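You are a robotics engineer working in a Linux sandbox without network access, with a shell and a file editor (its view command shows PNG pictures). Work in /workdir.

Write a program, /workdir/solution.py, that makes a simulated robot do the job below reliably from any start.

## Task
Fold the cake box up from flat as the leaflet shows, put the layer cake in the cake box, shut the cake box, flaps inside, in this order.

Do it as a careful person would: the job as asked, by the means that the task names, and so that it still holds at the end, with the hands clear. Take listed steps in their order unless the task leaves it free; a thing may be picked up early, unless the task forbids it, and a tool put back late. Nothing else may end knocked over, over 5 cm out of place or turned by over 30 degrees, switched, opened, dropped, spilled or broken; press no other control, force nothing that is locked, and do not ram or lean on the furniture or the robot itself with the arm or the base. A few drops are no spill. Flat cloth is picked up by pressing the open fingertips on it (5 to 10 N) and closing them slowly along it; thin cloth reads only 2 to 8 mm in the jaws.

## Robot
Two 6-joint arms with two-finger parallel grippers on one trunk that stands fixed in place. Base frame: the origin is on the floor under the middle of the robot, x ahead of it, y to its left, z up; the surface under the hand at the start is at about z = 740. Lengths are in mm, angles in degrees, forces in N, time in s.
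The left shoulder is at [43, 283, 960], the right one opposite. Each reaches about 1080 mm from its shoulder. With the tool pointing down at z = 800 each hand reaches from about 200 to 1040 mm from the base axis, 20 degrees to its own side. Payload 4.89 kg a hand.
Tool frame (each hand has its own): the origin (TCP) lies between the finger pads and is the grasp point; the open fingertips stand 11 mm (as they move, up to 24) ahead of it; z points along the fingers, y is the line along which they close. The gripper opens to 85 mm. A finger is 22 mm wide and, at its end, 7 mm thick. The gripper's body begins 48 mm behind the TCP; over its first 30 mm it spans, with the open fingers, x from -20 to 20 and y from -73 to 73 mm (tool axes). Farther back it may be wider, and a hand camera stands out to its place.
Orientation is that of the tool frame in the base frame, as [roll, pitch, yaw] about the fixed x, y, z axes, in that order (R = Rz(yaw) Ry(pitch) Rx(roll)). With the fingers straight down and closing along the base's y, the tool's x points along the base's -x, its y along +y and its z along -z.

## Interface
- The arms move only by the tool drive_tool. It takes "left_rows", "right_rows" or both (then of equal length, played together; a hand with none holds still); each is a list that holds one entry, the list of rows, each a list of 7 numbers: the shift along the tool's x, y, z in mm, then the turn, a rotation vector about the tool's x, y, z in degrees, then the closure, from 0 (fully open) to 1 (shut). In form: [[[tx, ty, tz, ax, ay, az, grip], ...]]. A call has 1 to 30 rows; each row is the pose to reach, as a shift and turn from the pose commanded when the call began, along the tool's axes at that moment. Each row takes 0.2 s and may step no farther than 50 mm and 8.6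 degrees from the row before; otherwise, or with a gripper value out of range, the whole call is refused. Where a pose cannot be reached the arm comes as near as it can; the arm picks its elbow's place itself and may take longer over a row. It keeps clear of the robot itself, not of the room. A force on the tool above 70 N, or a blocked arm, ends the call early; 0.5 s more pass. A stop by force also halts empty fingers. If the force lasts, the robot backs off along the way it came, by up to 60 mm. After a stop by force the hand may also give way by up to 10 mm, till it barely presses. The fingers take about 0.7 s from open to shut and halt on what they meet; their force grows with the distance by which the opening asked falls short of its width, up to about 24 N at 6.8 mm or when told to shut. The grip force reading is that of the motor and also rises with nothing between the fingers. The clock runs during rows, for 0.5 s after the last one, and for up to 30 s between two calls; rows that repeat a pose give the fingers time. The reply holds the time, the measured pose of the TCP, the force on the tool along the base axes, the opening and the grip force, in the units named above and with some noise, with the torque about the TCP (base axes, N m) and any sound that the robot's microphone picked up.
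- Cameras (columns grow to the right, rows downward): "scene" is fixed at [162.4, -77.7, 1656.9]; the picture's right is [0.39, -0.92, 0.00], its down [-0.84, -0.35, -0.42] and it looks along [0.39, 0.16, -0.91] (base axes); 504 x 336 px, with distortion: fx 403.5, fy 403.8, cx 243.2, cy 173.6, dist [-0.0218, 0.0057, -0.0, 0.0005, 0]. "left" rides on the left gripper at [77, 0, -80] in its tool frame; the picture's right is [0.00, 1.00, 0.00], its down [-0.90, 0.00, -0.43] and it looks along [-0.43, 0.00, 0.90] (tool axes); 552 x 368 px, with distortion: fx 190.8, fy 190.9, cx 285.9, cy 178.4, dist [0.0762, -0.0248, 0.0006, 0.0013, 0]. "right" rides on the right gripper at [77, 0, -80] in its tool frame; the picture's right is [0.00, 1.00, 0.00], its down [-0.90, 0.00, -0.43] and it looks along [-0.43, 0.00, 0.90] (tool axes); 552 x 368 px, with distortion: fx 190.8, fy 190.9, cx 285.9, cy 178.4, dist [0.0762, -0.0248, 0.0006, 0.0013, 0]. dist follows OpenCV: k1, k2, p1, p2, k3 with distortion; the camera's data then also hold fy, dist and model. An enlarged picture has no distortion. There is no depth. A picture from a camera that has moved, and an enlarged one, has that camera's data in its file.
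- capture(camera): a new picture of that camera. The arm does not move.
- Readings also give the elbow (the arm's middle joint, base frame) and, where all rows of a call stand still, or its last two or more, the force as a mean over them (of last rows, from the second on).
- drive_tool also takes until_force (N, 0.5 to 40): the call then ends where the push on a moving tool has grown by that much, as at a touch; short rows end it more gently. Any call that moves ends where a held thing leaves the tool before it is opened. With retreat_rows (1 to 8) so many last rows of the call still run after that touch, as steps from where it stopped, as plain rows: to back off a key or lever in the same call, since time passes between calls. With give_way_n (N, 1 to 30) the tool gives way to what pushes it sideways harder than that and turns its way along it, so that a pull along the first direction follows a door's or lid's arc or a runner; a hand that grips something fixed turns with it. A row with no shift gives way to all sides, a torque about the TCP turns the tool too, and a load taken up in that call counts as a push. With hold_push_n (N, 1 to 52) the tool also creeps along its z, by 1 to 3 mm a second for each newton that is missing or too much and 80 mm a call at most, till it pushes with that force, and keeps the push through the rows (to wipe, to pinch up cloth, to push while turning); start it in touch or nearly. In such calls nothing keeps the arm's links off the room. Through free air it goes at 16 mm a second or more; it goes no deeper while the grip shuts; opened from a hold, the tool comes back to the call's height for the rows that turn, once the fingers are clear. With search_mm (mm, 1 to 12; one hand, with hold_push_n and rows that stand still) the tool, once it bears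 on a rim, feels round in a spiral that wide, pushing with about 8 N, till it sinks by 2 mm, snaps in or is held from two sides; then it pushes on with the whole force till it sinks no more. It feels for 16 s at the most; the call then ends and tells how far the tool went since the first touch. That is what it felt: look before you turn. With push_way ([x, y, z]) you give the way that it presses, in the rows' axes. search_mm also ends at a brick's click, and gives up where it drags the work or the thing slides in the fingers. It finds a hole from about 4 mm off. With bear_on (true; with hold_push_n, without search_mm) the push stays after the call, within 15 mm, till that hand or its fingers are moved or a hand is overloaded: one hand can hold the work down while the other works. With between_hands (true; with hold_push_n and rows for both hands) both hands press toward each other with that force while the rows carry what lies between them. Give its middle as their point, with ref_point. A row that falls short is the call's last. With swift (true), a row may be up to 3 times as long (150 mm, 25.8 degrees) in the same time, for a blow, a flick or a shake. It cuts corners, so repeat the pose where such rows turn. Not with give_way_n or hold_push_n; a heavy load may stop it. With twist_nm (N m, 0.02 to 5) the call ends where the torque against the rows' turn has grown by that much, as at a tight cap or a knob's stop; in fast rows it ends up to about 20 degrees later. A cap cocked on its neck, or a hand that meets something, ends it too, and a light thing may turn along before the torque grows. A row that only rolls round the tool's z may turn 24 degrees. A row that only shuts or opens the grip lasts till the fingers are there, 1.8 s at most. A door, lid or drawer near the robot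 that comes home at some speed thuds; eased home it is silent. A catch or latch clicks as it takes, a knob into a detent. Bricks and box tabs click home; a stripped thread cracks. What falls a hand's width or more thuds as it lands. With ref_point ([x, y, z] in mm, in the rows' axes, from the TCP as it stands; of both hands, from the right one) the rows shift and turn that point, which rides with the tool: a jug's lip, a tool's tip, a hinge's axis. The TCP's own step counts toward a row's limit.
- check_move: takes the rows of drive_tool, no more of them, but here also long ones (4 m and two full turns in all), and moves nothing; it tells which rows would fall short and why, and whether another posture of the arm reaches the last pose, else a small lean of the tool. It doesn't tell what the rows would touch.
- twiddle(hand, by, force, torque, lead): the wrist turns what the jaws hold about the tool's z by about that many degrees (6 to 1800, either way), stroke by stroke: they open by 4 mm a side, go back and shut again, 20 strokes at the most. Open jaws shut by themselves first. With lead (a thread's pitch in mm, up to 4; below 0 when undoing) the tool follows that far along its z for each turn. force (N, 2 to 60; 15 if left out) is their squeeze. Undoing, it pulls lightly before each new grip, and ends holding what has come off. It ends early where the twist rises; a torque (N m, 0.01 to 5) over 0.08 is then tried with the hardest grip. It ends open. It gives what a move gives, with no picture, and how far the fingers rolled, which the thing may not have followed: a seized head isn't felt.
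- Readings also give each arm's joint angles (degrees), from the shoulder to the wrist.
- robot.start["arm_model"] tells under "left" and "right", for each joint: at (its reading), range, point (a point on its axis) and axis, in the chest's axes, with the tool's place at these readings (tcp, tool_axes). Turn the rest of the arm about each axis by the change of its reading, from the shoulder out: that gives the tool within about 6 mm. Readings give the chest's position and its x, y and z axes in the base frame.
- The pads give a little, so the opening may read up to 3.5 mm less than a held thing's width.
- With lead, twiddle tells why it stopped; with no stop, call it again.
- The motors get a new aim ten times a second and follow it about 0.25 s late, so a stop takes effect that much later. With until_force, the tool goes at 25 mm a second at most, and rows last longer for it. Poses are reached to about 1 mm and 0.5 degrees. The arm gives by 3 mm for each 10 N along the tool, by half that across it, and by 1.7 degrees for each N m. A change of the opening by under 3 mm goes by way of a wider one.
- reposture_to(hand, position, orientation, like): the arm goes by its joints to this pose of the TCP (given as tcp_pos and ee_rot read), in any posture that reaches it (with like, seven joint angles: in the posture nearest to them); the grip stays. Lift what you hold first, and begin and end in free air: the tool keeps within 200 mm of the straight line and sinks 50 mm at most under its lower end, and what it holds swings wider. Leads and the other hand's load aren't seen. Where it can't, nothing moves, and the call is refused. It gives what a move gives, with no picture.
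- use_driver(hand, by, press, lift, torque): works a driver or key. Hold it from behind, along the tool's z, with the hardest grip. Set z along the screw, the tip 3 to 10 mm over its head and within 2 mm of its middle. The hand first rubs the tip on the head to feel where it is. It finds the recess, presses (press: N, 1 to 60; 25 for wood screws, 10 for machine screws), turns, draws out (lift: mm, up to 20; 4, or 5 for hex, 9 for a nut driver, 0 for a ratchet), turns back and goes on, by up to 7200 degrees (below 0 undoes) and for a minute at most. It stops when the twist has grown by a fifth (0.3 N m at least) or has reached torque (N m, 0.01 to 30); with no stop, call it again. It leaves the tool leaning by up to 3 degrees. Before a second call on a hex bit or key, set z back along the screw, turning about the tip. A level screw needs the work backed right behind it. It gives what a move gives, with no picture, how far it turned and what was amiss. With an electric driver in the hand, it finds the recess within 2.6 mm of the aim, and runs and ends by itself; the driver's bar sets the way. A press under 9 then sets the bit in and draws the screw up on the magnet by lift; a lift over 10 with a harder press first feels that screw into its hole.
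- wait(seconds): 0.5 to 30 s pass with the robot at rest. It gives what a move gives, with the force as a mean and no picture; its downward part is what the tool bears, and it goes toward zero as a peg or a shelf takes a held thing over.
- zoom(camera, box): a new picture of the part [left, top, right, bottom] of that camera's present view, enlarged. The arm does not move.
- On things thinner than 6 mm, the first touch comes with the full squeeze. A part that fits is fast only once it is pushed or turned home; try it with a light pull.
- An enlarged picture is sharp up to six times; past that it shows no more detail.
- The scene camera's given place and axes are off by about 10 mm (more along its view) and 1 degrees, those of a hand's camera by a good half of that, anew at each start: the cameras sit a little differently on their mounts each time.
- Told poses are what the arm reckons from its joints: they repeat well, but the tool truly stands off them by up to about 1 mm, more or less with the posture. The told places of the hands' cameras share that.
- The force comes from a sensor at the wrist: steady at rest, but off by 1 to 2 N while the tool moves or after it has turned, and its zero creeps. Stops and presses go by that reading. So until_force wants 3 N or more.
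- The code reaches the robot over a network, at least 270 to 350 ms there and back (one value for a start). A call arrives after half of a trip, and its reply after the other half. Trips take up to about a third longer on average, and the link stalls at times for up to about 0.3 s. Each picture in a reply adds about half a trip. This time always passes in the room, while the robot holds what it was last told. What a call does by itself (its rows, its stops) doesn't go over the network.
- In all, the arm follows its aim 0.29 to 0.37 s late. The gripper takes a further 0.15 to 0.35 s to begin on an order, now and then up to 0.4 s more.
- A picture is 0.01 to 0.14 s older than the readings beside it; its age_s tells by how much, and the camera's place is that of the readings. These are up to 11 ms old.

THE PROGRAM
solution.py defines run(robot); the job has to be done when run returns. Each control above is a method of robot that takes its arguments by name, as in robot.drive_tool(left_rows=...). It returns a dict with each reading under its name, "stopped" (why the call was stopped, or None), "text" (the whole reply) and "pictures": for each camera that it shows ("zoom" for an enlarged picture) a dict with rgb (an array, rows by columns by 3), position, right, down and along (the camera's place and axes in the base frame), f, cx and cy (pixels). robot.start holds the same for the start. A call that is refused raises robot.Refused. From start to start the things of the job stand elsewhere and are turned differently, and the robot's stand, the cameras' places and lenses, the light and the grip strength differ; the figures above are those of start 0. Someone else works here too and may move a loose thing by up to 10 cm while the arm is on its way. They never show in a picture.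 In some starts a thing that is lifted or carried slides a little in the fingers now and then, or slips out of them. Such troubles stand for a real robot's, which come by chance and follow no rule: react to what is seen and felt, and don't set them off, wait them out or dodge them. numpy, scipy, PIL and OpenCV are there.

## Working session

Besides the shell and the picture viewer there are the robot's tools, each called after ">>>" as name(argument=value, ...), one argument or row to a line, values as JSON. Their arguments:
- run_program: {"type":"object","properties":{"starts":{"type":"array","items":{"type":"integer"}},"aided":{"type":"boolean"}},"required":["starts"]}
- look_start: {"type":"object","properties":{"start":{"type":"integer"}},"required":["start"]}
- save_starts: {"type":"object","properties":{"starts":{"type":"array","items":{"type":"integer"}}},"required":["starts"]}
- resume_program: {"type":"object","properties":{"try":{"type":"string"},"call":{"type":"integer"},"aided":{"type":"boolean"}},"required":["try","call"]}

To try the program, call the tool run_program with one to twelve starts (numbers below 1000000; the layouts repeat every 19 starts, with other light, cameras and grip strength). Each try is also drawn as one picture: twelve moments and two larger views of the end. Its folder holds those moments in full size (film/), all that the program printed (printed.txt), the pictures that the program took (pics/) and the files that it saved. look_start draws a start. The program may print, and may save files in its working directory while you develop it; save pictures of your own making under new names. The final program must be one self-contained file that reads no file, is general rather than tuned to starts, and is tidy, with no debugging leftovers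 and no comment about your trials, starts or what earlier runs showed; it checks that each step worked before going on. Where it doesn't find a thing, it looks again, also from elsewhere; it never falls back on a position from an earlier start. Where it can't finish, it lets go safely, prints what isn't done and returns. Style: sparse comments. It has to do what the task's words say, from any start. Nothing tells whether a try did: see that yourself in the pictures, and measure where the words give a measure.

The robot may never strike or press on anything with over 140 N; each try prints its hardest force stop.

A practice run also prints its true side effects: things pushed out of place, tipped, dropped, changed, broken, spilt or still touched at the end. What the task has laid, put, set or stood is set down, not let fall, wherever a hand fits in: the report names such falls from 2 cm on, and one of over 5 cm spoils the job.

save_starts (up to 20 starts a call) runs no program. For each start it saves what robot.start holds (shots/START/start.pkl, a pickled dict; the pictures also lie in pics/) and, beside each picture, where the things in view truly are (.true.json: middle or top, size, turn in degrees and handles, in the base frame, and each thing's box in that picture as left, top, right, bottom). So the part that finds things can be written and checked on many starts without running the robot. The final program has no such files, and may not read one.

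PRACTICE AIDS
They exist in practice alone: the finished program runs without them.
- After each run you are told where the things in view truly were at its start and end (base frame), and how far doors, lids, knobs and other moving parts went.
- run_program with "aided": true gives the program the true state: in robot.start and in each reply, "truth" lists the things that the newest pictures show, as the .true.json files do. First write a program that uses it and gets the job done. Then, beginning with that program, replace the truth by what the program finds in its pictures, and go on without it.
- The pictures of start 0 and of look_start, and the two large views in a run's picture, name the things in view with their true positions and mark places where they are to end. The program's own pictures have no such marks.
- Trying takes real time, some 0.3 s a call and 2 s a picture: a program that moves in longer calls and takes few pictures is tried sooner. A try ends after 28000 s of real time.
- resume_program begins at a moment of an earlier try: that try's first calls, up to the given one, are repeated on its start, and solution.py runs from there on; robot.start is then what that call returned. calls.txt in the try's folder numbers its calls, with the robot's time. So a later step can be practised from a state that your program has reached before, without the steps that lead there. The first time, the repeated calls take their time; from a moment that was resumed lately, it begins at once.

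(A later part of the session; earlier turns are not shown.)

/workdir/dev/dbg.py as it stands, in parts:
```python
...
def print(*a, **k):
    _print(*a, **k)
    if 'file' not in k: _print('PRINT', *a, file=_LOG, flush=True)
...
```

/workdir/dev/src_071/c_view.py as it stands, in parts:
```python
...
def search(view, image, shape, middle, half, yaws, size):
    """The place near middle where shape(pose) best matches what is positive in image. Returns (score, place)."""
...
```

```bash
cd /workdir; cat src/g_job.py
```

```text
# ---- The job ----

SIDES, EARS, WINGS = ([(name, k) for k in (1, -1)] for name in ('side', 'ear', 'wing'))
LOOKOUT = 210
HIGH = 315
GRIP = 16
CARRY = 44
CAKE_Y = 9


class Eyes:
    """Knows where the box and the cake are, and how the creases stand."""

    def __init__(self, robot):
        self.robot, self.arms = robot, Arms(robot)
        self.seats = {camera: np.zeros(6) for camera in (*HANDS, 'scene')}
        self.place, self.angles, self.locked = None, {}, False
        self.cake, self.room, self.views = None, None, []

    @property
    def B(self):
        return on_table(*self.place)

    def angle(self, name):
        return self.angles.get(name, 0)

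    def see(self, camera):
        return View(self.robot.capture(camera=camera)['pictures'][camera], camera, self.seats[camera])

    def look_from(self, spots, height):
        """spots: for each hand a point of the table and a heading."""
        with suppress(OutOfReach):
            self.arms.go({hand: self.arms.route(hand, overhead(hand, xy, height, heading), self.arms.opening[hand], height)
                          for hand, (xy, heading) in spots.items()})
        self.arms.settle(*spots)
        return [self.see(hand) for hand in spots]

    def sweep(self):
        """Pictures of the whole table, pair after pair."""
        for x, y in ((480, 0), (760, 0), (480, 200), (480, -200)):
            yield self.look_from({hand: ((x, y + 170 * SIDE[hand]), 180) for hand in HANDS}, HIGH) + [self.see('scene')]

    def find_card(self, views):
        yaws = range(0, 360, 8) if not self.locked else self.place[2] + np.arange(-48, 49, 8)
        for views in chain([views], self.sweep()):
            score, place = max((search_card(view, self.angles, (600, 100), 500, yaws) for view in views), key=first)
            if score > .34:
                return place
        raise Failed('the box is nowhere to be seen')

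    def survey(self):
        """Finds the flat blank, calibrates the hands' cameras on it and maps the table."""
        views = [View(picture, camera, self.seats[camera]) for camera, picture in self.robot.start['pictures'].items()]
        for _ in range(4):
            self.place = self.find_card(views)
            middle, views = apply(self.B, MIDDLE)[:2], []
            for left, right in (((130, 180), (-330, 205)), ((-20, 80), (-300, 250)), ((230, 140), (-30, 280))):
                views += self.look_from({'left': (middle + (-10, left[0]), left[1]), 'right': (middle + (-10, right[0]), right[1])}, HIGH)
            place = search_card(views[2], {}, self.place, 120, self.place[2] + np.arange(-24, 25, 4))[1]
            fit = Fit(views, place, {}, calibrate=True)
            if fit.share > .75:
                self.place = fit.place
                self.seats.update(fit.seats)
                view = self.find_cake(views)
                self.room = Room(views, self.place, search_board(view, self.cake)[1])
                return
            views = views[-2:]
        raise Failed('the flat blank cannot be made out')

    def find_cake(self, views):
        for views in chain([views], self.sweep()):
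            score, place, view = max(((*search_cake(view, (600, 0), 500, BOARD[2]), view) for view in views), key=first)
            if score > .55:
                self.cake = fit_cake(view, place, BOARD[2] + CAKE[2])[0]
                return view
        raise Failed('the cake is nowhere to be seen')

    def loose(self):
        return [name for name in self.angles if not (self.locked and name in LOCKED) and name != 'ridge']

    def fit(self, views, place, changed, angles=None):
        rough = Fit(views, place, angles or self.angles, self.loose(), reaches=(12, 7, 4))
        angles = rough_angles(views, rough.place, rough.angles, changed)
        return Fit(views, rough.place, angles, {*self.loose(), *changed} & PANELS.keys(), reaches=(7, 4, 3, 2.5))

    def look(self, changed=()):
        """Both hands rise over the ends of the box and look at it."""
        for attempt in range(4):
            facing = self.place[2] if abs(wrap(self.place[2] - 90)) < 80 else 90
            middle, apart = apply(self.B, MIDDLE)[:2], (90 + 25 * attempt) * np.array([cosd(facing), sind(facing)])
            views = self.look_from({HAND[k]: (middle + k * apart, facing + outward(k)) for k in (1, -1)}, LOOKOUT if attempt < 2 else HIGH)
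            fit = self.fit(views, self.place, changed)
            if fit.share < .85:
                fit = best_fit(fit, self.fit(views, self.place, changed, fit.angles))
            if fit.share < .75:
                places = [search_card(view, self.angles, self.place, 150, self.place[2] + np.arange(-40, 41, 8))[1] for view in views]
                fit = best_fit(fit, *[self.fit(views, place, [*changed, *self.loose()]) for place in places])
            moved = np.linalg.norm(fit.place[:2] - self.place[:2])
            if moved > 5:
                fit = best_fit(fit, self.fit(views, fit.place, changed))
            if fit.share > .55:
                self.place, self.angles, self.views = fit.place, fit.angles, views
                if moved < 40:
                    return
            elif attempt:
                self.place = self.find_card(views)
        raise Failed('the box cannot be made out')

    def glance(self, *hands):
        """Makes sure, from close by and just before a touch, that nobody has moved the box."""
        fit = Fit([self.see(hand) for hand in hands], self.place, self.angles, self.loose(), leeway=6, reaches=(10, 6, 3, 2.5))
        if fit.share < .45 or np.linalg.norm(fit.place[:2] - self.place[:2]) > 5:
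            raise Failed('the box is no longer where it was')


class Job(Eyes):
    def __init__(self, robot):
        super().__init__(robot)
        self.doing, self.lack = 'finding the things', 0

    def placed(self, way):
        return [(self.B @ item[0], item[1]) if isinstance(item, tuple) else self.B @ item for item in way]

    def go(self, hand, way, **options):
        return self.arms.go({hand: self.placed(way)}, **options)

    def routes(self, targets):
        return {hand: self.arms.route(hand, self.B @ T, width, LOOKOUT) for hand, (T, width) in targets.items()}

    def push(self, hand):
        """The force on a hand, in the box frame."""
        return self.arms.force(hand) @ self.B[:3, :3]

    def take_up(self, hand, start, hold, width=0, hover=65):
        """One hand holds the card down, and the other goes to the start of its stroke."""
        self.arms.travel(self.routes({OTHER[hand]: hold(hover), hand: (raised(start, hover), width)}))
        self.glance(*HANDS)
        self.go(OTHER[hand], [hold(5)])
        self.arms.settle(OTHER[hand])
        self.arms.bear(OTHER[hand], 25)
        self.go(hand, [start])
        self.arms.settle(hand)

    def tip_height(self, hand):
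        return apply(self.arms.place(hand), [0, 0, TIP])[2] - TABLE

    def feel_edge(self, hand, finger, reach):
        """Feels the card's top and takes the fingertip out past its edge. Returns the height at which to slide back in:
        bearing lightly on the table, or just clear of it where the fingertip could trip on the table's rim."""
        for z in (.3, -1, -2.3):
            self.go(hand, [finger(reach - 25, z)] * 3)
            if self.push(hand)[2] > 1.5:
                break
        inland = self.room.support(self.B, [finger(reach, 0)[:3, 3]])
        z = self.tip_height(hand) - np.interp(inland, [-35, -25, 70, 80], [2.4, CARD - .2, CARD - .2, CARD + .5])
        self.go(hand, [finger(reach - 25, 6), finger(reach + 5, 6), *[finger(reach + 5, z + 1.5)] * 2], step=15)
        return z - (self.tip_height(hand) - z - 1.5)

    def catch(self, hand, finger, reach, force, z):
        """Slides the fingertip in till it bears on the card's edge.
        Returns by how much the edge lay farther out than expected, and the distance aimed at."""
        out, d = (finger(1, 0) - finger(0, 0))[:3, 3], reach - 2.2
        way = [finger(reach + 5, z)] * 2
        for _ in range(7):
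            self.go(hand, way + [finger(d, z)] * 3, step=4)
            way, push = [], self.push(hand) @ out
            if push > force:
                edge = (np.linalg.inv(self.B) @ self.arms.place(hand) - finger(0, 0))[:3, 3] @ out
                return np.clip(edge - reach + .5, -5, 2), d
            d -= np.clip(.3 * (force + 1.5 - push), .8, 2.2)
        raise Failed("the finger did not catch the card's edge")

    def lift_panel(self, hand, name, finger, hold, reach, force, top, back):
        """Folds a panel that has a free edge."""
        if self.angle(name) < 12:
            self.take_up(hand, finger(reach - 25, 8), hold)
            z = self.feel_edge(hand, finger, reach)
            self.stroke(hand, finger, reach, *self.catch(hand, finger, reach, force, z), z, top, back)
        else:
            self.take_up(hand, finger(reach + 5, 8), hold)
            self.stroke(hand, finger, reach, 0, reach - 3, 1, top, back)

    def stroke(self, hand, finger, reach, off, d, z, top, back):
        """Leads a panel by its edge round its crease to top, and eases it back."""
        def arc(a):
            if a > 90:
                return finger(off + (reach - 7) * cosd(a) + .8 * sind(a), (reach - 7) * sind(a) - .8 * cosd(a) + z + 1.2)
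            late = np.interp(a, [45, 90], [0, 1])
            radius = (d - off) * (1 - late) + reach * late
            return finger(off + radius * cosd(a) + .8 * sind(a) * late, radius * sind(a) - 7 * late + z + .4)
        self.go(hand, [arc(a) for a in (3, 7, 13, 22, 33, *np.linspace(45, top, int((top - 46) / 15) + 2), top, top)])
        self.go(hand, [arc(a) for a in np.linspace(top, back, 5)[1:]])

    # The walls

    def fold_side(self, k, hand, y=0, swing=0):
        self.lift_panel(hand, ('side', k), end_finger(k, 91, y), holder(-k, 55, y, 56, swing), 42, 7, 160, 60)
        self.angles.update({('side', k): 83, ('ear', k): -27})

    def first_side(self):
        """A side that stands is the handle by which the box is then moved."""
        goal, _ = self.best_place(WALL_STAGE)
        for _, k, hand, y, swing in self.room.first_folds(self.place, goal):
            finger, hold = end_finger(k, 91, y), holder(-k, 55, y, 56, swing)
            ways = self.routes({OTHER[hand]: hold(0), hand: (finger(50, 0), 0)})
            ways[hand] += self.placed([finger(0, 35), finger(-35, 12)])
            if self.arms.clear_ways(ways):
                return self.fold_side(k, hand, y, swing)
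        raise Failed('neither side of the blank is within reach')

    def best_place(self, stage):
        if stage is WALL_STAGE:
            goal, lack = self.room.work_place(self.place, [WALL_STAGE, LID_STAGE])
            if lack <= 0:
                return goal, lack
        return self.room.work_place(self.place, [stage])

    def slide(self, goal):
        """Leads the box over the table by a side that stands."""
        ends = [k for k in (1, -1) if self.angle(('side', k)) > 60]
        for _, k, hand, flip, path in self.room.slides(self.place, goal, self.angles, ends):
            grip, other = wall_grip(k, flip, 33 if self.locked else 12), OTHER[hand]
            ways = self.routes({hand: (raised(grip, 60), 40)})
            ways[other] = self.arms.route(other, overhead(other, (400, 560 * SIDE[other]), HIGH, 180 - 45 * SIDE[other]), self.arms.opening[other], HIGH)
            way = list(path @ grip)
            if way and self.arms.clear_ways({**ways, hand: ways[hand] + way[::-2][::-1]}):
                break
        else:
            raise Failed('the box cannot be led to where both hands reach it')
        self.arms.travel(ways)
        self.glance(hand)
        self.go(hand, [grip])
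        self.go(hand, [(grip, 0)])
        self.arms.go({hand: way}, step=22, twist=7)
        self.place = planar(path[-1])
        self.go(hand, [(grip, 30)])

    def fold_ear(self, k):
        hand = HAND[k]
        self.take_up(hand, ear_finger(k, -55), holder(-k, 50, 55, 50))
        self.go(hand, [ear_finger(k, a) for a in (-40, -25, -10, 5, 20, 34, 48, 62, 76, 90, 104, 118, 132, 145, 145, 145)], step=15)
        self.go(hand, [ear_finger(k, a) for a in (124, 102, 81, 60)])
        self.angles.update({('side', k): 77, ('ear', k): 75})

    def hook_inner(self):
        self.lift_panel('left', 'inner', front_finger(-96.5), holder(-1, 50, 55, 50), 41, 9.5, 158, 60)
        self.angles.update(ridge=6, inner=76)

    def raise_front(self):
        finger = front_finger(-49.5)
        self.square_sides()
        self.take_up('left', finger(62, 8), holder(-1, 50, 55, 50))
        caught = self.catch('left', finger, 47.5, 8, 1) if self.angle('front') < 12 else (0, 44.5)
        self.stroke('left', finger, 47.5, *caught, 1, 86, 86)
        self.go('left', [finger(25, 46), finger(60, 50)], step=15)
        self.angles.update({'front': 43, **dict.fromkeys(SIDES, 77)})

    def square_sides(self):
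        """Pushes both sides upright at once. Sides that lean out hold the ears so high that the inner wall jams on them."""
        fingers = {HAND[k]: end_finger(k, 91, 0) for k in (1, -1)}
        self.arms.travel(self.routes({hand: (finger(32, 85), 0) for hand, finger in fingers.items()}))
        self.glance(*HANDS)
        for way, step in (([(32, 28), (18, 28)], 30), ([(1, 28)] * 4, 5), ([(20, 28)], 7)):
            self.arms.go({hand: self.placed([finger(*stop) for stop in way]) for hand, finger in fingers.items()}, step=step)
        self.angles.update(dict.fromkeys(SIDES, 80))

    def roll_inner(self):
        """Stands the front wall up and rolls the inner wall over the ears."""
        start, width = straddle(28, 75, 20, 22)
        self.take_up('left', start, holder(-1, 50, 55, 50), width)
        self.angles.update({'front': 50, 'inner': 79, **dict.fromkeys(EARS, 80)})
        self.go('left', [straddle(*stop) for stop in ((40, 83, 22, 20), (48, 90, 25, 17), (54, 99, 28, 15), (59, 106, 31, 9), (63, 107, 32, 0))], step=6, twist=3, smooth=True)
        self.go('left', [straddle(*stop) for stop in ((70, 107, 32), (78, 107, 29), (84, 109, 24), (89, 112, 20))], step=5, twist=3, smooth=True)
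        roll = [straddle(90, inner, lean) for inner, lean in ((120, 18), (130, 15), (140, 11), (150, 7), (160, 3), (170, 0), (180, 0))]
        if not self.go('left', roll, step=2, smooth=True, until_force=35) or self.arms.width('left') > 17:
            raise Failed('the inner wall jammed on the ears')

    def lock_front(self):
        """Pinches the double wall lightly and presses its tabs into their slots."""
        self.square_sides()
        self.roll_inner()
        pinch = straddle(90, 180, 0)[0]
        self.go('left', [(pinch, 0)] * 3)
        pinch = shifted(pinch, [0, .5, 0])
        self.go('left', [(pinch, 9)])
        self.go('left', [(pinch, 6)])
        self.arms.go({'right': [raised(self.arms.aim['right'], 70), *self.placed([ridge_finger(70), ridge_finger(56)])]})
        self.arms.settle('right')
        for z in (43, 37, 31, 26, 22, 18):
            self.go('right', [ridge_finger(z)] * 2)
            if 'click' in self.arms.state['text']:
                self.angles.update(LOCKED)
            if self.push('right')[2] > 46:
                break
        self.go('right', [ridge_finger(50), ridge_finger(90)])
        self.go('left', [(pinch, 30)])

    # The lid's flaps

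    def crease_wing(self, k):
        self.lift_panel(HAND[k], ('wing', k), end_finger(k, 87.5, 150), holder(-k, 35, 113, 30), 34.8, 7, 88, 45)
        self.angles['wing', k] = 44

    def crease_flap(self):
        self.lift_panel('right', 'flap', rear_finger(183.6, -30), holder(1, 30, 113, 30), 34, 10.5, 158, 62)
        self.angles['flap'] = 80

    # The cake

    def sight_cake(self):
        """Brings the right hand close over the cake, wherever it lies by now. Returns the pose that grips it, and how high it lies."""
        self.look_from({'left': (apply(self.B, MIDDLE + (175, 0, 0)), self.place[2])}, LOOKOUT)
        for height in (LOOKOUT, 105, 105, 105, 105, 105):
            before, heading = self.cake, 240 + wrap(2 * (self.cake[2] - 240)) / 2
            self.arms.opening['right'] = 64 if self.in_box(self.cake, 40) else 85
            view, = self.look_from({'right': (self.cake, heading)}, height)
            bottom = np.interp(self.room.grid.read(self.room.from_low, self.cake), [-15, 25], [BOARD[2], 1])
            score, place = search_cake(view, self.cake, 130, bottom)
            if score < .5:
                self.find_cake(self.look_from({'right': (self.cake, heading)}, HIGH))
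                continue
            self.cake, share = fit_cake(view, place, bottom + CAKE[2])
            if height < LOOKOUT and share > .4 and np.linalg.norm((self.cake - before)[:2]) < 10:
                heading += wrap(2 * (self.cake[2] - heading)) / 2
                return on_table(*self.cake[:2], heading) @ cake_grip(0, 0, GRIP, 0), bottom
        raise Failed('the cake cannot be made out')

    def in_box(self, cake, leeway):
        x, y, _ = apply(np.linalg.inv(self.B), [*cake[:2], TABLE])
        return max(abs(x) / 1.7, abs(y - CAKE_Y), abs(wrap(2 * (cake[2] - self.place[2]))) / 2) < leeway

    def cake_is_in(self):
        score, place = max((search_cake(view, self.place, 40, 1) for view in self.views), key=first)
        if score > .5:
            self.cake = place
        return score > .5 and self.in_box(self.cake, 8)

    def put_cake(self):
        grip, bottom = self.sight_cake()
        if not self.arms.go({'right': [grip]}, step=5, until_force=7):
            raise Failed('a finger landed on the cake')
        self.arms.go({'right': [(grip, CAKE[1] - 3)]})
        try:
            if self.arms.width('right') < CAKE[1] - 1.5:
                raise Failed('the fingers missed the cake')
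            self.carry_cake(np.linalg.inv(self.B) @ grip, GRIP - bottom)
        finally:
            self.set_cake_down()

    def carry_cake(self, grip, rise):
        """Carries the cake low, over the lid that lies flat, and in through the open back of the box. rise: the fingertips over its bottom."""
        x, y, heading = planar(grip)
        out = np.sign(x) * max(abs(x), 200)
        round_side = [(out, y, CARRY, heading), (out, 88, CARRY, 180)] if y < 70 or abs(x) > 170 else []
        to_lid = [(x, y, CARRY, heading), *round_side, (0, 88, CARRY, 180), (0, 80, 28, 180)]
        for way in [to_lid, [(0, CAKE_Y, 28, 180)]][int(self.in_box(self.cake, 40)):]:
            self.glance('left')
            if not self.go('right', [cake_grip(x, y, z + rise, heading) for x, y, z, heading in way], step=25, twist=6, carrying=True):
                self.arms.opening['right'] = 85
                raise Failed('the cake slipped out of the fingers')

    def set_cake_down(self):
        if self.arms.opening['right'] < CAKE[1]:
            self.arms.resync('right')
            T = self.arms.aim['right']
            self.arms.go({'right': [raised(T, TABLE + 3 + tips(CAKE[1]) - T[2, 3])]}, step=2, until_force=4, carrying=True)
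        self.cake = planar(self.arms.place('right'))
        self.arms.go({'right': [(self.arms.aim['right'], max(self.arms.width('right'), CAKE[1]) + 9)]})

    # The lid

    def crease_lid(self):
        """Stands the back wall up and bends the lid over it, so that both creases give from then on."""
        finger = rear_finger(49.6, -30)
        self.take_up('right', finger(162, 8), ridge_holder)
        self.go('right', [finger(142.4, 8)], step=10)
        off, d = self.catch('right', finger, 134.8, 6, 1) if self.angle('back') < 8 else (0, 128)
        off = min(off, 0)

        def arc(a):
            radius = np.interp(a, [0, 30, 90], [d - off, d - off - 2.5, 126.5])
            return finger(off + radius * cosd(a) + np.interp(a, [45, 90], [0, .8]), radius * sind(a) + 1.2)

        def over(lid):
            y, height = lid_point(92, lid, 83, -.8)
            return finger(y + off - 49.6, height)
        self.go('right', [arc(a) for a in (1, 2.5, 5, 9, 14, 20, 27, 34, 42, 50, 58, 66, 78, 90)])
        self.go('right', [over(lid) for lid in (8, 18, 28, 38, 47, 47)], step=12)
        self.go('left', [ridge_holder(10), shifted(ridge_holder(20)[0], [60, 0, 0])])
        self.go('right', [over(lid) for lid in (54, 61, 68, 68, 68)], step=12)
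        self.go('right', [over(50), over(28), over(0), arc(70), finger(110, 110)])
        self.angles.update({'back': 38, 'lid': 35, **dict.fromkeys(WINGS, 36)})

    def stand_back(self):
        """Pushes the back wall upright at its top, for a soft lid only bends when it is pushed at its far end."""
        finger = rear_finger(49.6, -30)
        y, z = lid_point(self.angle('back'), self.angle('lid'), 92, 0)
        self.take_up('right', finger(max(y, 90) - 24, max(z - 86, 4)), ridge_holder)
        self.go('right', [finger(42 * cosd(a) + .8, 42 * sind(a) + 2) for a in (45, 55, 65, 75, 84, 92, 92, 92)], step=9)
        self.go('right', [finger(25, 38), finger(95, 38)], step=15)
        self.angles.update(back=47)

    def guide(self, way, step):
        self.arms.go({HAND[k]: self.placed([lid_guide(k, *stop) for stop in way]) for k in (1, -1)}, step=step)

    def tuck_lid(self):
        """Lowers the lid with its wings pressed in. The fingers keep the back wall leaning, so that the flap comes down behind the front wall."""
        rest = np.array([self.angle('back'), self.angle('lid')])
        gap = 25 + 30 * max(-cosd(self.lid_slope()), 0)
        starts = {HAND[k]: lid_guide(k, *rest, 62, 62, .6, -gap) for k in (1, -1)}
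        self.arms.travel(self.routes({hand: (raised(T, 70), width) for hand, (T, width) in starts.items()}))
        self.glance(*HANDS)
        self.guide([(*rest, 62, 62, .6, -gap)], 25)
        self.arms.settle(*HANDS)
        steep = [*rest + np.array([.58, .42]) * max(self.lid_slope() - 80, 0), 68]
        self.guide([(*steep, 62, .6)] * 2, 12)
        self.guide([(*steep, 56, .8), (*steep, 49, .95), *[(*steep, 41)] * 2], 8)
        self.guide([(*stop, 41) for stop in np.linspace(steep, (52, 95, 47.5), 5)[[1, 2, 3, 4, 4, 4]]], 8)
        if sum(self.push(hand)[2] for hand in HANDS) > 9:
            raise Failed('a wing met the side instead of entering')
        self.guide([(52, 95, 47.5, 57)] * 2, 4)
        self.guide([(59, 98, 48, 58), *[(67, 101, 48, 58)] * 3], 4)
        self.guide([(67, 101, 48, 58, 1, -15)], 4)
        self.angles.update({'back': 55, 'lid': 104, **dict.fromkeys(WINGS, 88)})

    def push_home(self):
        """Pushes the back wall upright while the other hand stops the box and keeps the lid down."""
        finger = rear_finger(49.6, -3, -20)
        edge = lambda a, slack=0: finger(42 * cosd(a) + .8 + slack, 42 * sind(a) - 10)
        now = min(self.angle('back') - 10, 70)
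        self.arms.travel(self.routes({'left': lid_stop(65), 'right': (raised(edge(now, 6), 65), 0)}))
        self.glance(*HANDS)
        self.arms.go({'left': self.placed([lid_stop(20), lid_stop(8)]), 'right': self.placed([edge(now, 6)])}, step=15)
        self.arms.settle('right')
        rise = np.linspace(now, 88, 8)
        self.arms.go({'left': self.placed([lid_stop(np.interp(a, [66, 85], [8, 0])) for a in rise]),
                      'right': self.placed([*map(edge, rise), *[edge(88, -3)] * 3])}, step=4)
        for slack in (-4.5, -6, -7.5, -9, -10.5):
            if self.push('right')[1] > 9:
                break
            self.go('right', [edge(88, slack)] * 3)
        self.robot.wait(seconds=25)  # lets the creases set
        self.go('right', [edge(88, 2), edge(88, 16)], step=5)
        self.go('left', [shifted(lid_stop(15)[0], [0, -4, 0])], step=5)
        self.press_lid()
        self.angles.update(back=90, lid=90, flap=89)

    def press_lid(self):
        """Presses the front of the lid down flush with the walls."""
        self.go('left', [lid_stop(35), lid_finger(20), *[lid_finger(10)] * 3], step=10)
        self.arms.settle('left')
        self.go('left', [*[lid_finger(0)] * 4, lid_finger(12)], step=4)

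    def lid_slope(self):
        return 180 - self.angle('back') - self.angle('lid')

    def tucked(self):
        flap_tip = apply(folded(np.eye(4), self.angles)['flap'], [0, 217.6, 0])
        return self.lid_slope() < 30 and min(map(self.angle, WINGS)) > 75 and flap_tip[1] > -49

    def shut_box(self):
        lid = ['back', 'lid', 'flap', *WINGS]
        self.raise_flaps()
        self.achieve('creasing the lid', lambda: self.angle('back') > 12 and self.angle('lid') > 16, self.crease_lid, lid[:2], LID_STAGE)
        self.achieve('raising the back wall', self.above('back', 33), self.stand_back, lid[:2])
        self.achieve('tucking the flaps in', self.tucked, self.tuck_lid, lid)
        self.achieve('pushing the lid home', lambda: self.tucked() and self.angle('back') > 81 and self.lid_slope() < 6, self.push_home, lid)

    # The order of the work

    def above(self, name, angle):
        return lambda: self.angle(name) > angle

    def achieve(self, what, done, action, creases=(), stage=None):
        """Acts and looks till the step is seen to be done."""
        self.doing = what
        for _ in range(5):
            if done():
                return
            try:
                if stage and self.room.lack(self.B, stage)[0] > max(self.lack, 0) + 5:
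                    self.settle_at(stage)
                action()
            except Failed as trouble:
                print(f'{what}: {trouble}')
                if stage and isinstance(trouble, OutOfReach):
                    self.room.refused.append(self.B)
                    self.lack = 0
                self.let_go()
            self.look(creases)
        if not done():
            raise Failed('it did not work in five attempts')

    def settle_at(self, stage):
        goal, least = self.best_place(stage)
        for attempt in range(4):
            self.slide(goal)
            self.look()
            lack = self.room.lack(self.B, stage)[0]
            arrived = np.abs(self.place - goal)[:2].max() < 6 and abs(wrap(self.place - goal)[2]) < 3
            if arrived or attempt and lack < max(least, 0) + 3:
                self.lack = max(least, lack)
                return
        raise Failed('the box did not get to where both hands reach it')

    def let_go(self):
        """Opens the fingers a little, where they are."""
        for hand in HANDS:
            self.arms.resync(hand)
        with suppress(Failed):
            self.arms.go({hand: [(self.arms.aim[hand], min(self.arms.width(hand) + 8, 85))] for hand in HANDS})

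    def withdraw(self):
        with suppress(Failed):
            self.arms.go({hand: self.arms.route(hand, self.arms.aim[hand], self.arms.opening[hand], HIGH)[:2] for hand in HANDS})

    def fold_box(self):
        self.achieve('folding up a side', lambda: max(map(self.angle, SIDES)) > 60, self.first_side, SIDES)
        for k in (1, -1):
            self.achieve('folding up the sides', self.above(('side', k), 60), lambda: self.fold_side(k, HAND[k]), [('side', k)], WALL_STAGE)
        for k in (1, -1):
            self.achieve('folding the ears in', self.above(('ear', k), 55), lambda: self.fold_ear(k), [('ear', k)], WALL_STAGE)
        self.achieve('creasing the inner wall', self.above('inner', 50), self.hook_inner, ['inner'], WALL_STAGE)
        self.achieve('raising the front wall', self.above('front', 22), self.raise_front, ['front'], WALL_STAGE)
        self.achieve('locking the front wall', self.above('front', 80), self.lock_front, ['front'], WALL_STAGE)
        self.locked = True
        self.angles.update(LOCKED)
        self.raise_flaps()

    def raise_flaps(self):
        for k in (1, -1):
            self.achieve("creasing the lid's wings", self.above(('wing', k), 33), lambda: self.crease_wing(k), [('wing', k)], LID_STAGE)
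        self.achieve("creasing the lid's flap", self.above('flap', 65), self.crease_flap, ['flap'], LID_STAGE)


def run(robot):
    job = Job(robot)
    try:
        job.survey()
        job.fold_box()
        job.achieve('putting the cake in', job.cake_is_in, job.put_cake, stage=LID_STAGE)
        job.shut_box()
        print('The box is folded up and shut, with the cake in it.')
    except (Failed, robot.Refused) as trouble:
        print(f'Not done: {job.doing} and what comes after it ({trouble}).')
        job.let_go()
    job.withdraw()
```

```bash
cd /workdir; python3 - <<'E'
from PIL import Image
d='runs/073_start2312/pics/'
names=['000_scene','000_left','000_right','002_left','003_right','006_left','007_right','009_left','010_right']
W,H=552,368
im=Image.new('RGB',(W*3,H*3))
for i,n in enumerate(names):
    im.paste(Image.open(d+n+'.png'),((i%3)*W,(i//3)*H))
im.save('dev/m2312.png')
E
cat runs/073_start2312/calls.txt | cut -c1-150 | head -20
```

```text
1 3.6 s drive_tool
2 3.9 s capture
3 4.4 s capture
4 8.9 s drive_tool
5 9.2 s capture
6 9.6 s capture
7 12.9 s drive_tool
8 13.2 s capture
9 13.7 s capture
10 18.0 s drive_tool
11 18.3 s capture
12 18.7 s capture
13 23.2 s drive_tool
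14 23.6 s capture
15 24.0 s capture
16 27.3 s drive_tool
17 27.6 s capture
18 28.1 s capture
19 32.3 s drive_tool
20 32.7 s capture
```

View /workdir/dev/m2312.png

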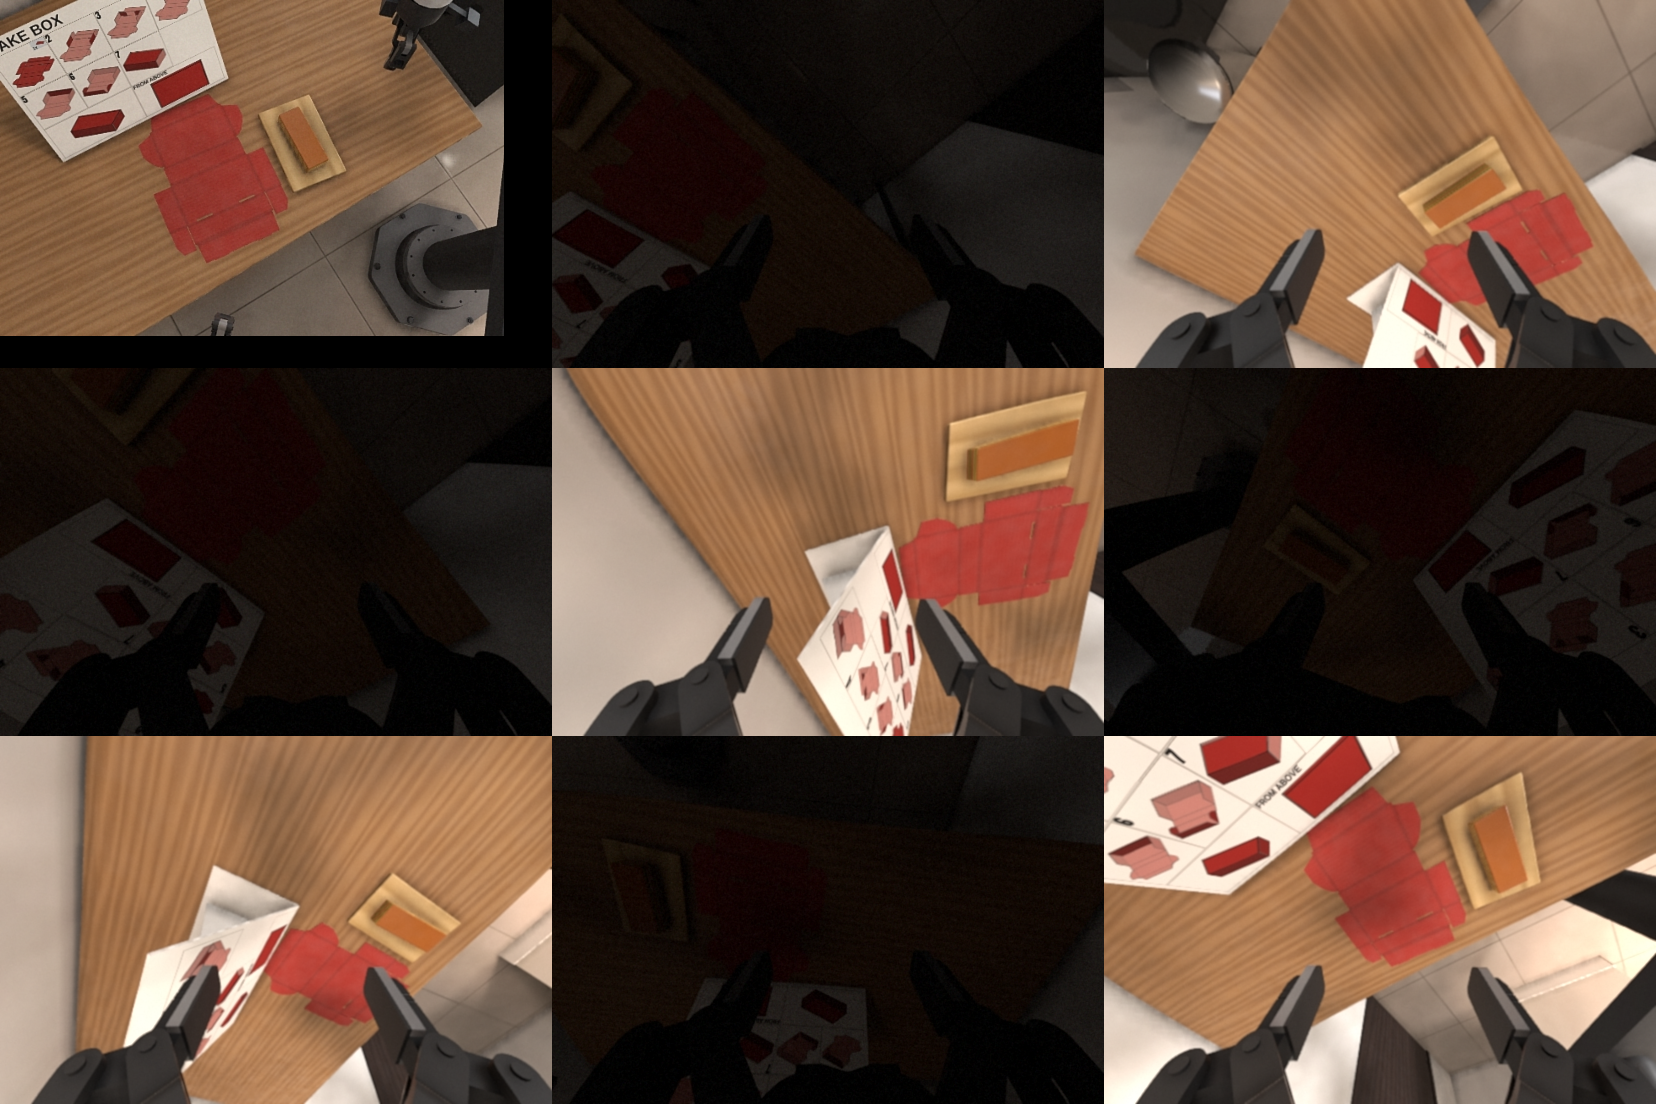

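```bash
cd /workdir; python3 - <<'E'
import glob,os,cv2,numpy as np,re
rows={}
for d in sorted(glob.glob('runs/*_start*'))+sorted(glob.glob('shots/*')):
    m=re.search(r'(\d+)$',d)
    if not m: continue
    s=int(m.group(1))
    if s in rows: continue
    r=[]
    for c in ('scene','left','right'):
        f=f'{d}/pics/000_{c}.png'
        if not os.path.exists(f): break
        im=cv2.imread(f).astype(float)
        g=im.mean(2)
        noise=np.median(np.abs(g-cv2.medianBlur(g.astype(np.float32),3)))
        r.append((np.percentile(g,50),np.percentile(g,90),(im.max(2)>252).mean()))
    else: rows[s]=r
print(len(rows))
A=np.array(list(rows.values())); S=np.array(list(rows))
for i,c in enumerate(('scene','left','right')):
    o=np.argsort(A[:,i,1])
    print(c,'p90 low',[(S[j],int(A[j,i,1])) for j in o[:8]],'high',[(S[j],int(A[j,i,1])) for j in o[-6:]])
    o=np.argsort(A[:,i,2]); print('  clip',[(S[j],round(A[j,i,2],2)) for j in o[-6:]])
im=cv2.imread('runs/073_start2312/pics/002_left.png')
print(im.reshape(-1,3).mean(0), im[80:120,220:260].reshape(-1,3).mean(0), im[80:120,220:260].reshape(-1,3).std(0), im[190:220,300:330].reshape(-1,3).mean(0),im[190:220,300:330].reshape(-1,3).std(0),im[330:360,100:130].reshape(-1,3).mean(0),im[330:360,100:130].reshape(-1,3).std(0))
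E
cat runs/073_start2312/pics/002_left.json; cat src/f_room.py; cat dev/build.sh; cat dev/fake.py | head -80
```

```text
117
scene p90 low [(np.int64(1172), 118), (np.int64(72), 119), (np.int64(2280), 121), (np.int64(1177), 122), (np.int64(54), 123), (np.int64(1153), 124), (np.int64(80), 124), (np.int64(2308), 129)] high [(np.int64(27), 192), (np.int64(1150), 194), (np.int64(2283), 197), (np.int64(64), 197), (np.int64(1155), 202), (np.int64(1142), 214)]
  clip [(np.int64(1143), np.float64(0.02)), (np.int64(1168), np.float64(0.02)), (np.int64(18), np.float64(0.02)), (np.int64(2283), np.float64(0.03)), (np.int64(1142), np.float64(0.04)), (np.int64(1155), np.float64(0.05))]
left p90 low [(np.int64(2312), 26), (np.int64(24), 128), (np.int64(1172), 129), (np.int64(1141), 133), (np.int64(14), 135), (np.int64(72), 136), (np.int64(1140), 141), (np.int64(1151), 141)] high [(np.int64(1150), 206), (np.int64(59), 207), (np.int64(1157), 210), (np.int64(20), 212), (np.int64(40), 221), (np.int64(1143), 237)]
  clip [(np.int64(1157), np.float64(0.04)), (np.int64(2283), np.float64(0.05)), (np.int64(77), np.float64(0.05)), (np.int64(58), np.float64(0.05)), (np.int64(0), np.float64(0.06)), (np.int64(1143), np.float64(0.11))]
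right p90 low [(np.int64(72), 91), (np.int64(2293), 127), (np.int64(1153), 130), (np.int64(4), 130), (np.int64(1172), 131), (np.int64(38), 132), (np.int64(1151), 132), (np.int64(57), 134)] high [(np.int64(1147), 213), (np.int64(8), 214), (np.int64(20), 218), (np.int64(5), 219), (np.int64(58), 220), (np.int64(2287), 229)]
  clip [(np.int64(1147), np.float64(0.05)), (np.int64(68), np.float64(0.08)), (np.int64(20), np.float64(0.09)), (np.int64(5), np.float64(0.1)), (np.int64(58), np.float64(0.14)), (np.int64(2287), np.float64(0.16))]
[ 8.36495747 10.97160523 17.44325969] [ 2.315     2.994375 20.975625] [1.83732822 1.90967101 2.14331072] [ 3.77444444  8.98444444 17.85666667] [2.09422811 2.23452262 2.41856477] [3.69       4.18888889 4.64444444] [7.71970854 8.83854493 9.80805917]
{"position": [742.9, 154.4, 1134.9], "right": [-0.0005, 1.0, 0.0004], "down": [0.9027, 0.0004, 0.4305], "along": [0.4305, 0.0005, -0.9027], "f": 190.8, "cx": 285.9, "cy": 178.4, "fy": 190.9, "dist": [0.0762, -0.0248, 0.0006, 0.0013, 0], "model": "radial", "age_s": 0.042}
# ---- Planning where the box is worked on ----

MIDDLE = np.array([0, 39, 0])
HAND_BALLS = np.array([(0, 0, 15, 13), (0, 25, -35, 25), (0, -25, -35, 25), (-15, 0, -103, 40), (77, 0, -92, 30), (0, 0, -170, 50), (0, 0, -242, 65)], float)
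LOCKED = {('side', 1): 89.4, ('side', -1): 89.4, ('ear', 1): 90, ('ear', -1): 90, 'front': 89.3, 'ridge': 92.5, 'inner': 86.7}


def outline(angles):
    """Points round the card as it stands."""
    poses = folded(np.eye(4), angles)
    points = np.vstack([apply(poses[name], np.vstack([CORNERS[name], EDGES[name][0][::8]])) for name in PANELS])
    return points[np.hypot(*(points - MIDDLE).T[:2]) > 85]


# What each stage needs: the shape of the card, the yaws at which the arms pass each other,
# points that must lie over the table, points where an edge is caught, and key poses of the hands.
WALL_STAGE = (
    {}, (55, 132), [(k * x, y, 0) for k in (1, -1) for x, y in ((90, -90), (80, 35), (58, 64))],
    [(-136, 0, 0), (136, 0, 0), (15, -142, 0)],
    [(HAND[k], T) for k in (1, -1) for T in (end_finger(k, 91, 0)(50, 0), ear_finger(k, -55), ear_finger(k, 0), ear_finger(k, 145), holder(k, 50, 55, 50)(0)[0])]
    + [('left', front_finger(-96.5)(48, 0)), ('left', straddle(59, 106, 31, 9)[0]), ('right', ridge_finger(44)[0])])
LID_STAGE = (
    LOCKED, (79, 132), [(k * x, y, 0) for k in (1, -1) for x, y in ((90, -50), (85, 45), (38, 120))],
    [(-125, 150, 0), (125, 150, 0), (-35, 220, 0), (-30, 187, 0)],
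    [(HAND[k], T) for k in (1, -1) for T in (end_finger(k, 87.5, 150)(42, 0), holder(k, 35, 113, 30)(0)[0], lid_guide(k, 52, 96, 48, 44)[0])]
    + [('left', ridge_holder(z)[0]) for z in (0, 65)] + [('right', rear_finger(183.6, -30)(42, 0)), ('right', tool((0, 0, 6), 180, (0, 0, TIP)))])


def signed_distance(mask, cell):
    """How far each cell lies outside of the mask."""
    distance = lambda m: np.minimum(cv2.distanceTransform(np.uint8(m), cv2.DIST_L2, 5), 999)
    return (np.maximum(distance(mask == 0) - .5, 0) - np.maximum(distance(mask != 0) - .5, 0)) * cell


class Room:
    """Maps of the table's edge, of what stands tall on the table, and of the low things: the board and the robot's shelf."""

    def __init__(self, views, place, board):
        grid = self.grid = Grid((650, 50), 700, 4)
        card = grid.fill(card_shape(on_table(*place), {}))
        votes, denied = 0, cv2.dilate(card, np.ones((5, 5))) > 0
        for view in views:
            steep = np.linalg.norm(grid.xy - view.eye()[:2], axis=2) < 2.2 * (view.eye()[2] - TABLE)
            known = (grid.show(view, view.hidden) == 0) & steep
            wood = known & (grid.show(view, view.warm) > .6 * view.wood_warm)
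            _, label = cv2.connectedComponents(cv2.morphologyEx(np.uint8(wood), cv2.MORPH_OPEN, np.ones((2, 2))))
            table = label == np.argmax(np.bincount(label[label > 0], minlength=2))
            votes, denied = votes + np.where(table, 1, -.7 * known), denied | (known & ~table)
        free = cv2.morphologyEx(np.uint8(votes > 0), cv2.MORPH_OPEN, np.ones((3, 3))) | card
        hull = np.zeros_like(free)
        broad = cv2.morphologyEx(np.uint8(votes > 0), cv2.MORPH_OPEN, cv2.getStructuringElement(cv2.MORPH_ELLIPSE, (21, 21)))
        cv2.fillConvexPoly(hull, cv2.convexHull(cv2.findNonZero(cv2.morphologyEx(broad * ~denied, cv2.MORPH_OPEN, np.ones((3, 3))))), 1)
        tall = cv2.morphologyEx(hull & ~free & 1, cv2.MORPH_OPEN, cv2.getStructuringElement(cv2.MORPH_ELLIPSE, (7, 7)))
        low = grid.fill(block(on_table(*board), *BOARD[:2], 0, 0)[:1]) | (grid.xy[..., 0] < 165)
        self.over_table = -signed_distance(hull, grid.cell)
        self.from_tall, self.from_low = signed_distance(tall, grid.cell), signed_distance(low, grid.cell)
        self.from_all = np.minimum(self.from_tall, self.from_low)
        self.refused = []

    def card_room(self, B, points):
        return self.grid.read(self.from_all, apply(B, points)).min(-1)

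    def support(self, B, points):
        return self.grid.read(self.over_table, apply(B, points)).min(-1)

    def hand_room(self, T, low=True):
        """The gap between the hand and the things about. The tall one, the leaflet, leans away from its foot."""
        P, radius = apply(T, HAND_BALLS[:, :3]), HAND_BALLS[:, 3]
        height = P[..., 2] - TABLE
        gap = np.where(height - radius < 270, self.grid.read(self.from_tall, P) + .3 * height - radius, 99)
        if low:
            gap = np.minimum(gap, np.where(height - radius < 20, self.grid.read(self.from_low, P) - radius, 99))
        return gap.min(-1)

    def near_edge(self, B, points):
        """The card's edge is harder to catch where the table's edge runs close by it."""
        return np.maximum(20 - np.abs(self.grid.read(self.over_table, apply(B, points))).min(-1), 0)

    def lack(self, B, stage):
        """By how many mm a place falls short of a stage's needs, and how awkward it is otherwise."""
        angles, yaws, must, catches, poses = stage
        reach = np.max([strain(hand, B @ T) for hand, T in poses], 0)
        gap = np.minimum(self.card_room(B, outline(angles)), np.min([self.hand_room(B @ T) for _, T in poses], 0))
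        awkward = .15 * np.maximum(reach + 80, 0) + np.maximum(18 - gap, 0) + self.near_edge(B, catches) / 3 + 3 * (self.support(B, catches) < 0)
        askew = 2 * (np.abs(wrap(bearing(B[..., 0]) - np.mean(yaws))) - np.ptp(yaws) / 2)
        refused = [12 - np.linalg.norm(apply(B, must) - apply(A, must), axis=-1).max(-1) / 2 for A in self.refused]
        return np.maximum.reduce([reach, askew, 5 - gap, 3 - self.support(B, must), *refused]), awkward

    def work_place(self, place, stages):
        """The best place for these stages, with the lid about toward the robot, and what it lacks."""
        seeds = np.array([[place[0], place[1], 92]])
        for span, counts in (((260, 220, 36), (23, 19, 10)), ((20, 20, 6), (5, 5, 4)), ((6, 6, 2), (5, 5, 3))):
            steps = np.array(list(product(*[np.linspace(-s, s, n) for s, n in zip(span, counts)])))
            x, y, yaw = tries = (seeds[:, None] + steps).reshape(-1, 3).T
            B = on_table(x, y, yaw)
            needs = np.array([self.lack(B, stage) for stage in stages])
            passage = self.grid.read(self.from_all, np.linspace(apply(on_table(*place), MIDDLE), apply(B, [MIDDLE])[:, 0], 12))
            lack = np.maximum(needs[:, 0].max(0), np.minimum(passage[0] - 10, 95) - passage.min(0))
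            cost = 6 * np.maximum(lack + 2, 0) + needs[:, 1].sum(0) + .3 * np.abs(yaw - 90) + .01 * np.hypot(x - place[0], y - place[1])
            seeds = tries.T[cost.argsort()[:60]]
        return seeds[0], lack[cost.argmin()]

    def slides(self, place, goal, angles, ends):
        """Ways to lead the box by a side wall: out to a free spot, round, and on to the goal, as far as one grip takes it. Best first."""
        begin, end = (apply(on_table(*p), MIDDLE)[:2] for p in (place, goal))
        spots = np.vstack([begin, end + np.stack(np.meshgrid(*[np.arange(-192, 193, 16)] * 2), -1).reshape(-1, 2)])[:, None]
        change, grips, plans = wrap(goal[2] - place[2]), list(product(ends, HANDS, (1, -1))), []
        for swing in (change, change - 360 * np.sign(change))[:1 + (abs(change) > 90)]:
            t, n = np.linspace(0, 1, 7)[:, None], int(abs(swing) / 12) + 1
            middles = np.concatenate([begin + (spots - begin) * t, np.repeat(spots, n, 1), (spots + (end - spots) * t)[:, 1:]], 1)
            yaws = np.broadcast_to(place[2] + swing * np.r_[[0] * 7, np.arange(1, n + 1) / n, [1] * 6], middles.shape[:2])
            B = on_table(middles[..., 0] + MIDDLE[1] * sind(yaws), middles[..., 1] - MIDDLE[1] * cosd(yaws), yaws)
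            tight = np.maximum(14 - self.card_room(B, outline(angles)), 0) + np.maximum(55 - self.support(B, [MIDDLE]), 0)
            to_go = .02 * np.linalg.norm(np.diff(middles, axis=1), axis=2) + np.abs(np.diff(yaws)) / 40
            poses = [B @ wall_grip(k, flip) for k, _, flip in grips]
            lacks = np.array([np.maximum(strain(hand, T), 3 - self.hand_room(T)) for (_, hand, _), T in zip(grips, poses)])
            cost = (tight ** 2).sum(1) / 20 + to_go.sum(1) + 10 * np.maximum(lacks.min(0).max(1), 0)
            for grip, lack in zip(grips, lacks):
                held = np.cumprod(lack <= 0, 1) > 0
                left = (to_go * ~held[:, 1:]).sum(1) / (to_go.sum(1) + 1e-6)
                total = cost + 6 * (left > 0) + 20 * left + 999 * (left > .85) + .1 * np.where(held, lack + 50, 0).max(1).clip(0)
                i = total.argmin()
                plans.append((total[i], *grip, B[i, held[i]]))
        return sorted(plans, key=first)

    def first_folds(self, place, goal):
        """Ways to fold one side where the blank lies: (cost, end, folding hand, place along the side, swing of the holder)."""
        B, plans = on_table(*place), []
        for k in (1, -1):
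            onward = self.slides(place, goal, {('side', k): 85}, [k])[0][0]
            for hand in HANDS:
                for y in (0, -22, 22):
                    for swing in (0, -30, 30, -55, 55):
                        finger, hold = end_finger(k, 91, y), holder(-k, 55, y, 56, swing)(0)[0]
                        poses = [(hand, B @ finger(50, 0)), (hand, B @ finger(-35, 12)), (OTHER[hand], B @ hold)]
                        lack = max(max(strain(h, T), 4 - self.hand_room(T)) for h, T in poses)
                        crossed = k * SIDE[hand] * -B[1, 0]
                        cost = onward + 10 * max(lack, 0) + .1 * max(lack + 50, 0) + 10 * crossed + 300 * max(crossed - .3, 0) + abs(y) / 5 + abs(swing) / 12
                        cost += self.near_edge(B, [(k * 136, y, 0)]) / 2 + 50 * (self.support(B, [(-k * 55, y, 0)]) < 35)
                        plans.append((cost, k, hand, y, swing))
        return sorted(plans, key=first)

#!/bin/bash
# build.sh [extra dev files]: src/*.py plus add-ons -> solution.py
cd /workdir; cat src/*.py > solution.py; for f in "$@"; do cat dev/$f >> solution.py; done; python3 -m py_compile solution.py; python3 -m pyflakes solution.py 2>/dev/null | head
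"""An ideal robot that shows whatever the job expects: only for catching slips in the code."""
import os, sys, pickle, time
os.makedirs('/tmp/fake', exist_ok=True); os.chdir('/tmp/fake')
exec(open('/workdir/solution.py').read())
d = pickle.load(open(f'/workdir/runs/043_start{sys.argv[1]}/data.pkl', 'rb'))
T0 = {k['name']: k for v in d['views'] for k in v['truth']}
tp = lambda n: np.array([*T0[n]['centre'][:2], T0[n]['yaw']], float)
JOB = []
class Fake:
    class Refused(Exception): pass
    def __init__(s):
        s.start = d['start']; s.T = {h: pose(Rotation.from_euler('xyz', s.start[h + '_ee_rot'], degrees=True).as_matrix(), s.start[h + '_tcp_pos']) for h in HANDS}
        s.w = dict.fromkeys(HANDS, 85); s.t = 0; s.cake = tp('layer cake'); s.z = 12
    def reply(s):
        r = dict(stopped=None, text='click' * bool(JOB != [] and JOB[0].doing.startswith('lock') and s.T['right'][2, 3] < 790 and s.w['right'] < 1), time_s=s.t)
        for h in HANDS: r.update({h + "_gripper_force": 0, h + "_tcp_pos": s.T[h][:3, 3], h + '_ee_rot': Rotation.from_matrix(s.T[h][:3, :3]).as_euler('xyz', degrees=True), h + '_force': np.zeros(3), h + '_grip_width': s.w[h]})
        return r
    def check_move(s, **k): return dict(text='')
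    def wait(s, seconds): s.t += seconds; return s.reply()
    def drive_tool(s, **k):
        for h in HANDS:
            if h + '_rows' in k:
                rows = np.array(k[h + '_rows'][0]); n = len(rows); assert n <= 30
                P = [np.eye(4)] + [pose(turn(r[3:6], 1), r[:3]) for r in rows]
                for A, B in zip(P, P[1:]): assert np.linalg.norm((A - B)[:3, 3]) <= 50 and np.linalg.norm(rotvec(A, B)) <= 8.6
                s.T[h] = s.T[h] @ P[-1]; s.w[h] = 85 * (1 - rows[-1, 6])
                worst = max(strain(h, s.T[h] @ np.linalg.inv(P[-1]) @ Q) for Q in P)
                if worst > 0: log(f'      strain {h} {worst:.0f}')
                if h == 'right' and abs(s.w[h] - 49) < .1: s.w[h], s.cake, s.z = 52, planar(s.T[h]), max(1, s.T[h][2, 3] - TABLE - 4 - tips(52))
        s.t += n * .2 + .85
        return s.reply()
    def capture(s, camera):
        pic = dict(d['start']['pictures'][camera]); T = s.T.get(camera); s.t += .5
        if T is not None:
            pic.update(position=apply(T, [77, 0, -80]), right=T[:3, :3] @ [0, 1, 0], down=T[:3, :3] @ [-.903, 0, -.4297], along=T[:3, :3] @ [-.4297, 0, .903])
        im = np.zeros(pic['rgb'].shape, np.float32) + (170, 125, 85); pic['rgb'] = np.uint8(im); v = View(pic, camera, np.zeros(6)); j = JOB[0]
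        place = j.place if j.angles else tp('cake box')
        for shape, col in ((block(on_table(*tp('cake board')), 200, 130, 0, 12), (205, 175, 115)), (card_shape(on_table(*place), j.angles), (170, 55, 50)), (block(on_table(*s.cake), 140, 52, s.z, s.z + 30), (140, 85, 40)), (block(on_table(*s.cake), 140, 52, s.z, s.z + 30)[:1], (175, 108, 52)))[:2 if j.angle("lid") > 80 else 4]:
            m = v.cover(shape)[..., None]; im = im * (1 - m) + m * np.array(col)
        pic['rgb'] = np.uint8(im)
        return dict(pictures={camera: pic}, text='')
wrap_method(Eyes, '__init__', lambda j, *a: JOB.append(j))
Job.push = lambda s, h: np.array([0, 0, 1.5]) + 7 * np.r_[np.sign(np.round((np.linalg.inv(s.B) @ s.arms.aim[h])[:2, 3] / [150, 100])), 0]
Job.catch = lambda s, h, f, r, force, z: (0, r - 3)
Arms.bear = lambda *a: None
t = time.time(); run(Fake()); print(open('log.txt').read(), time.time() - t)
```

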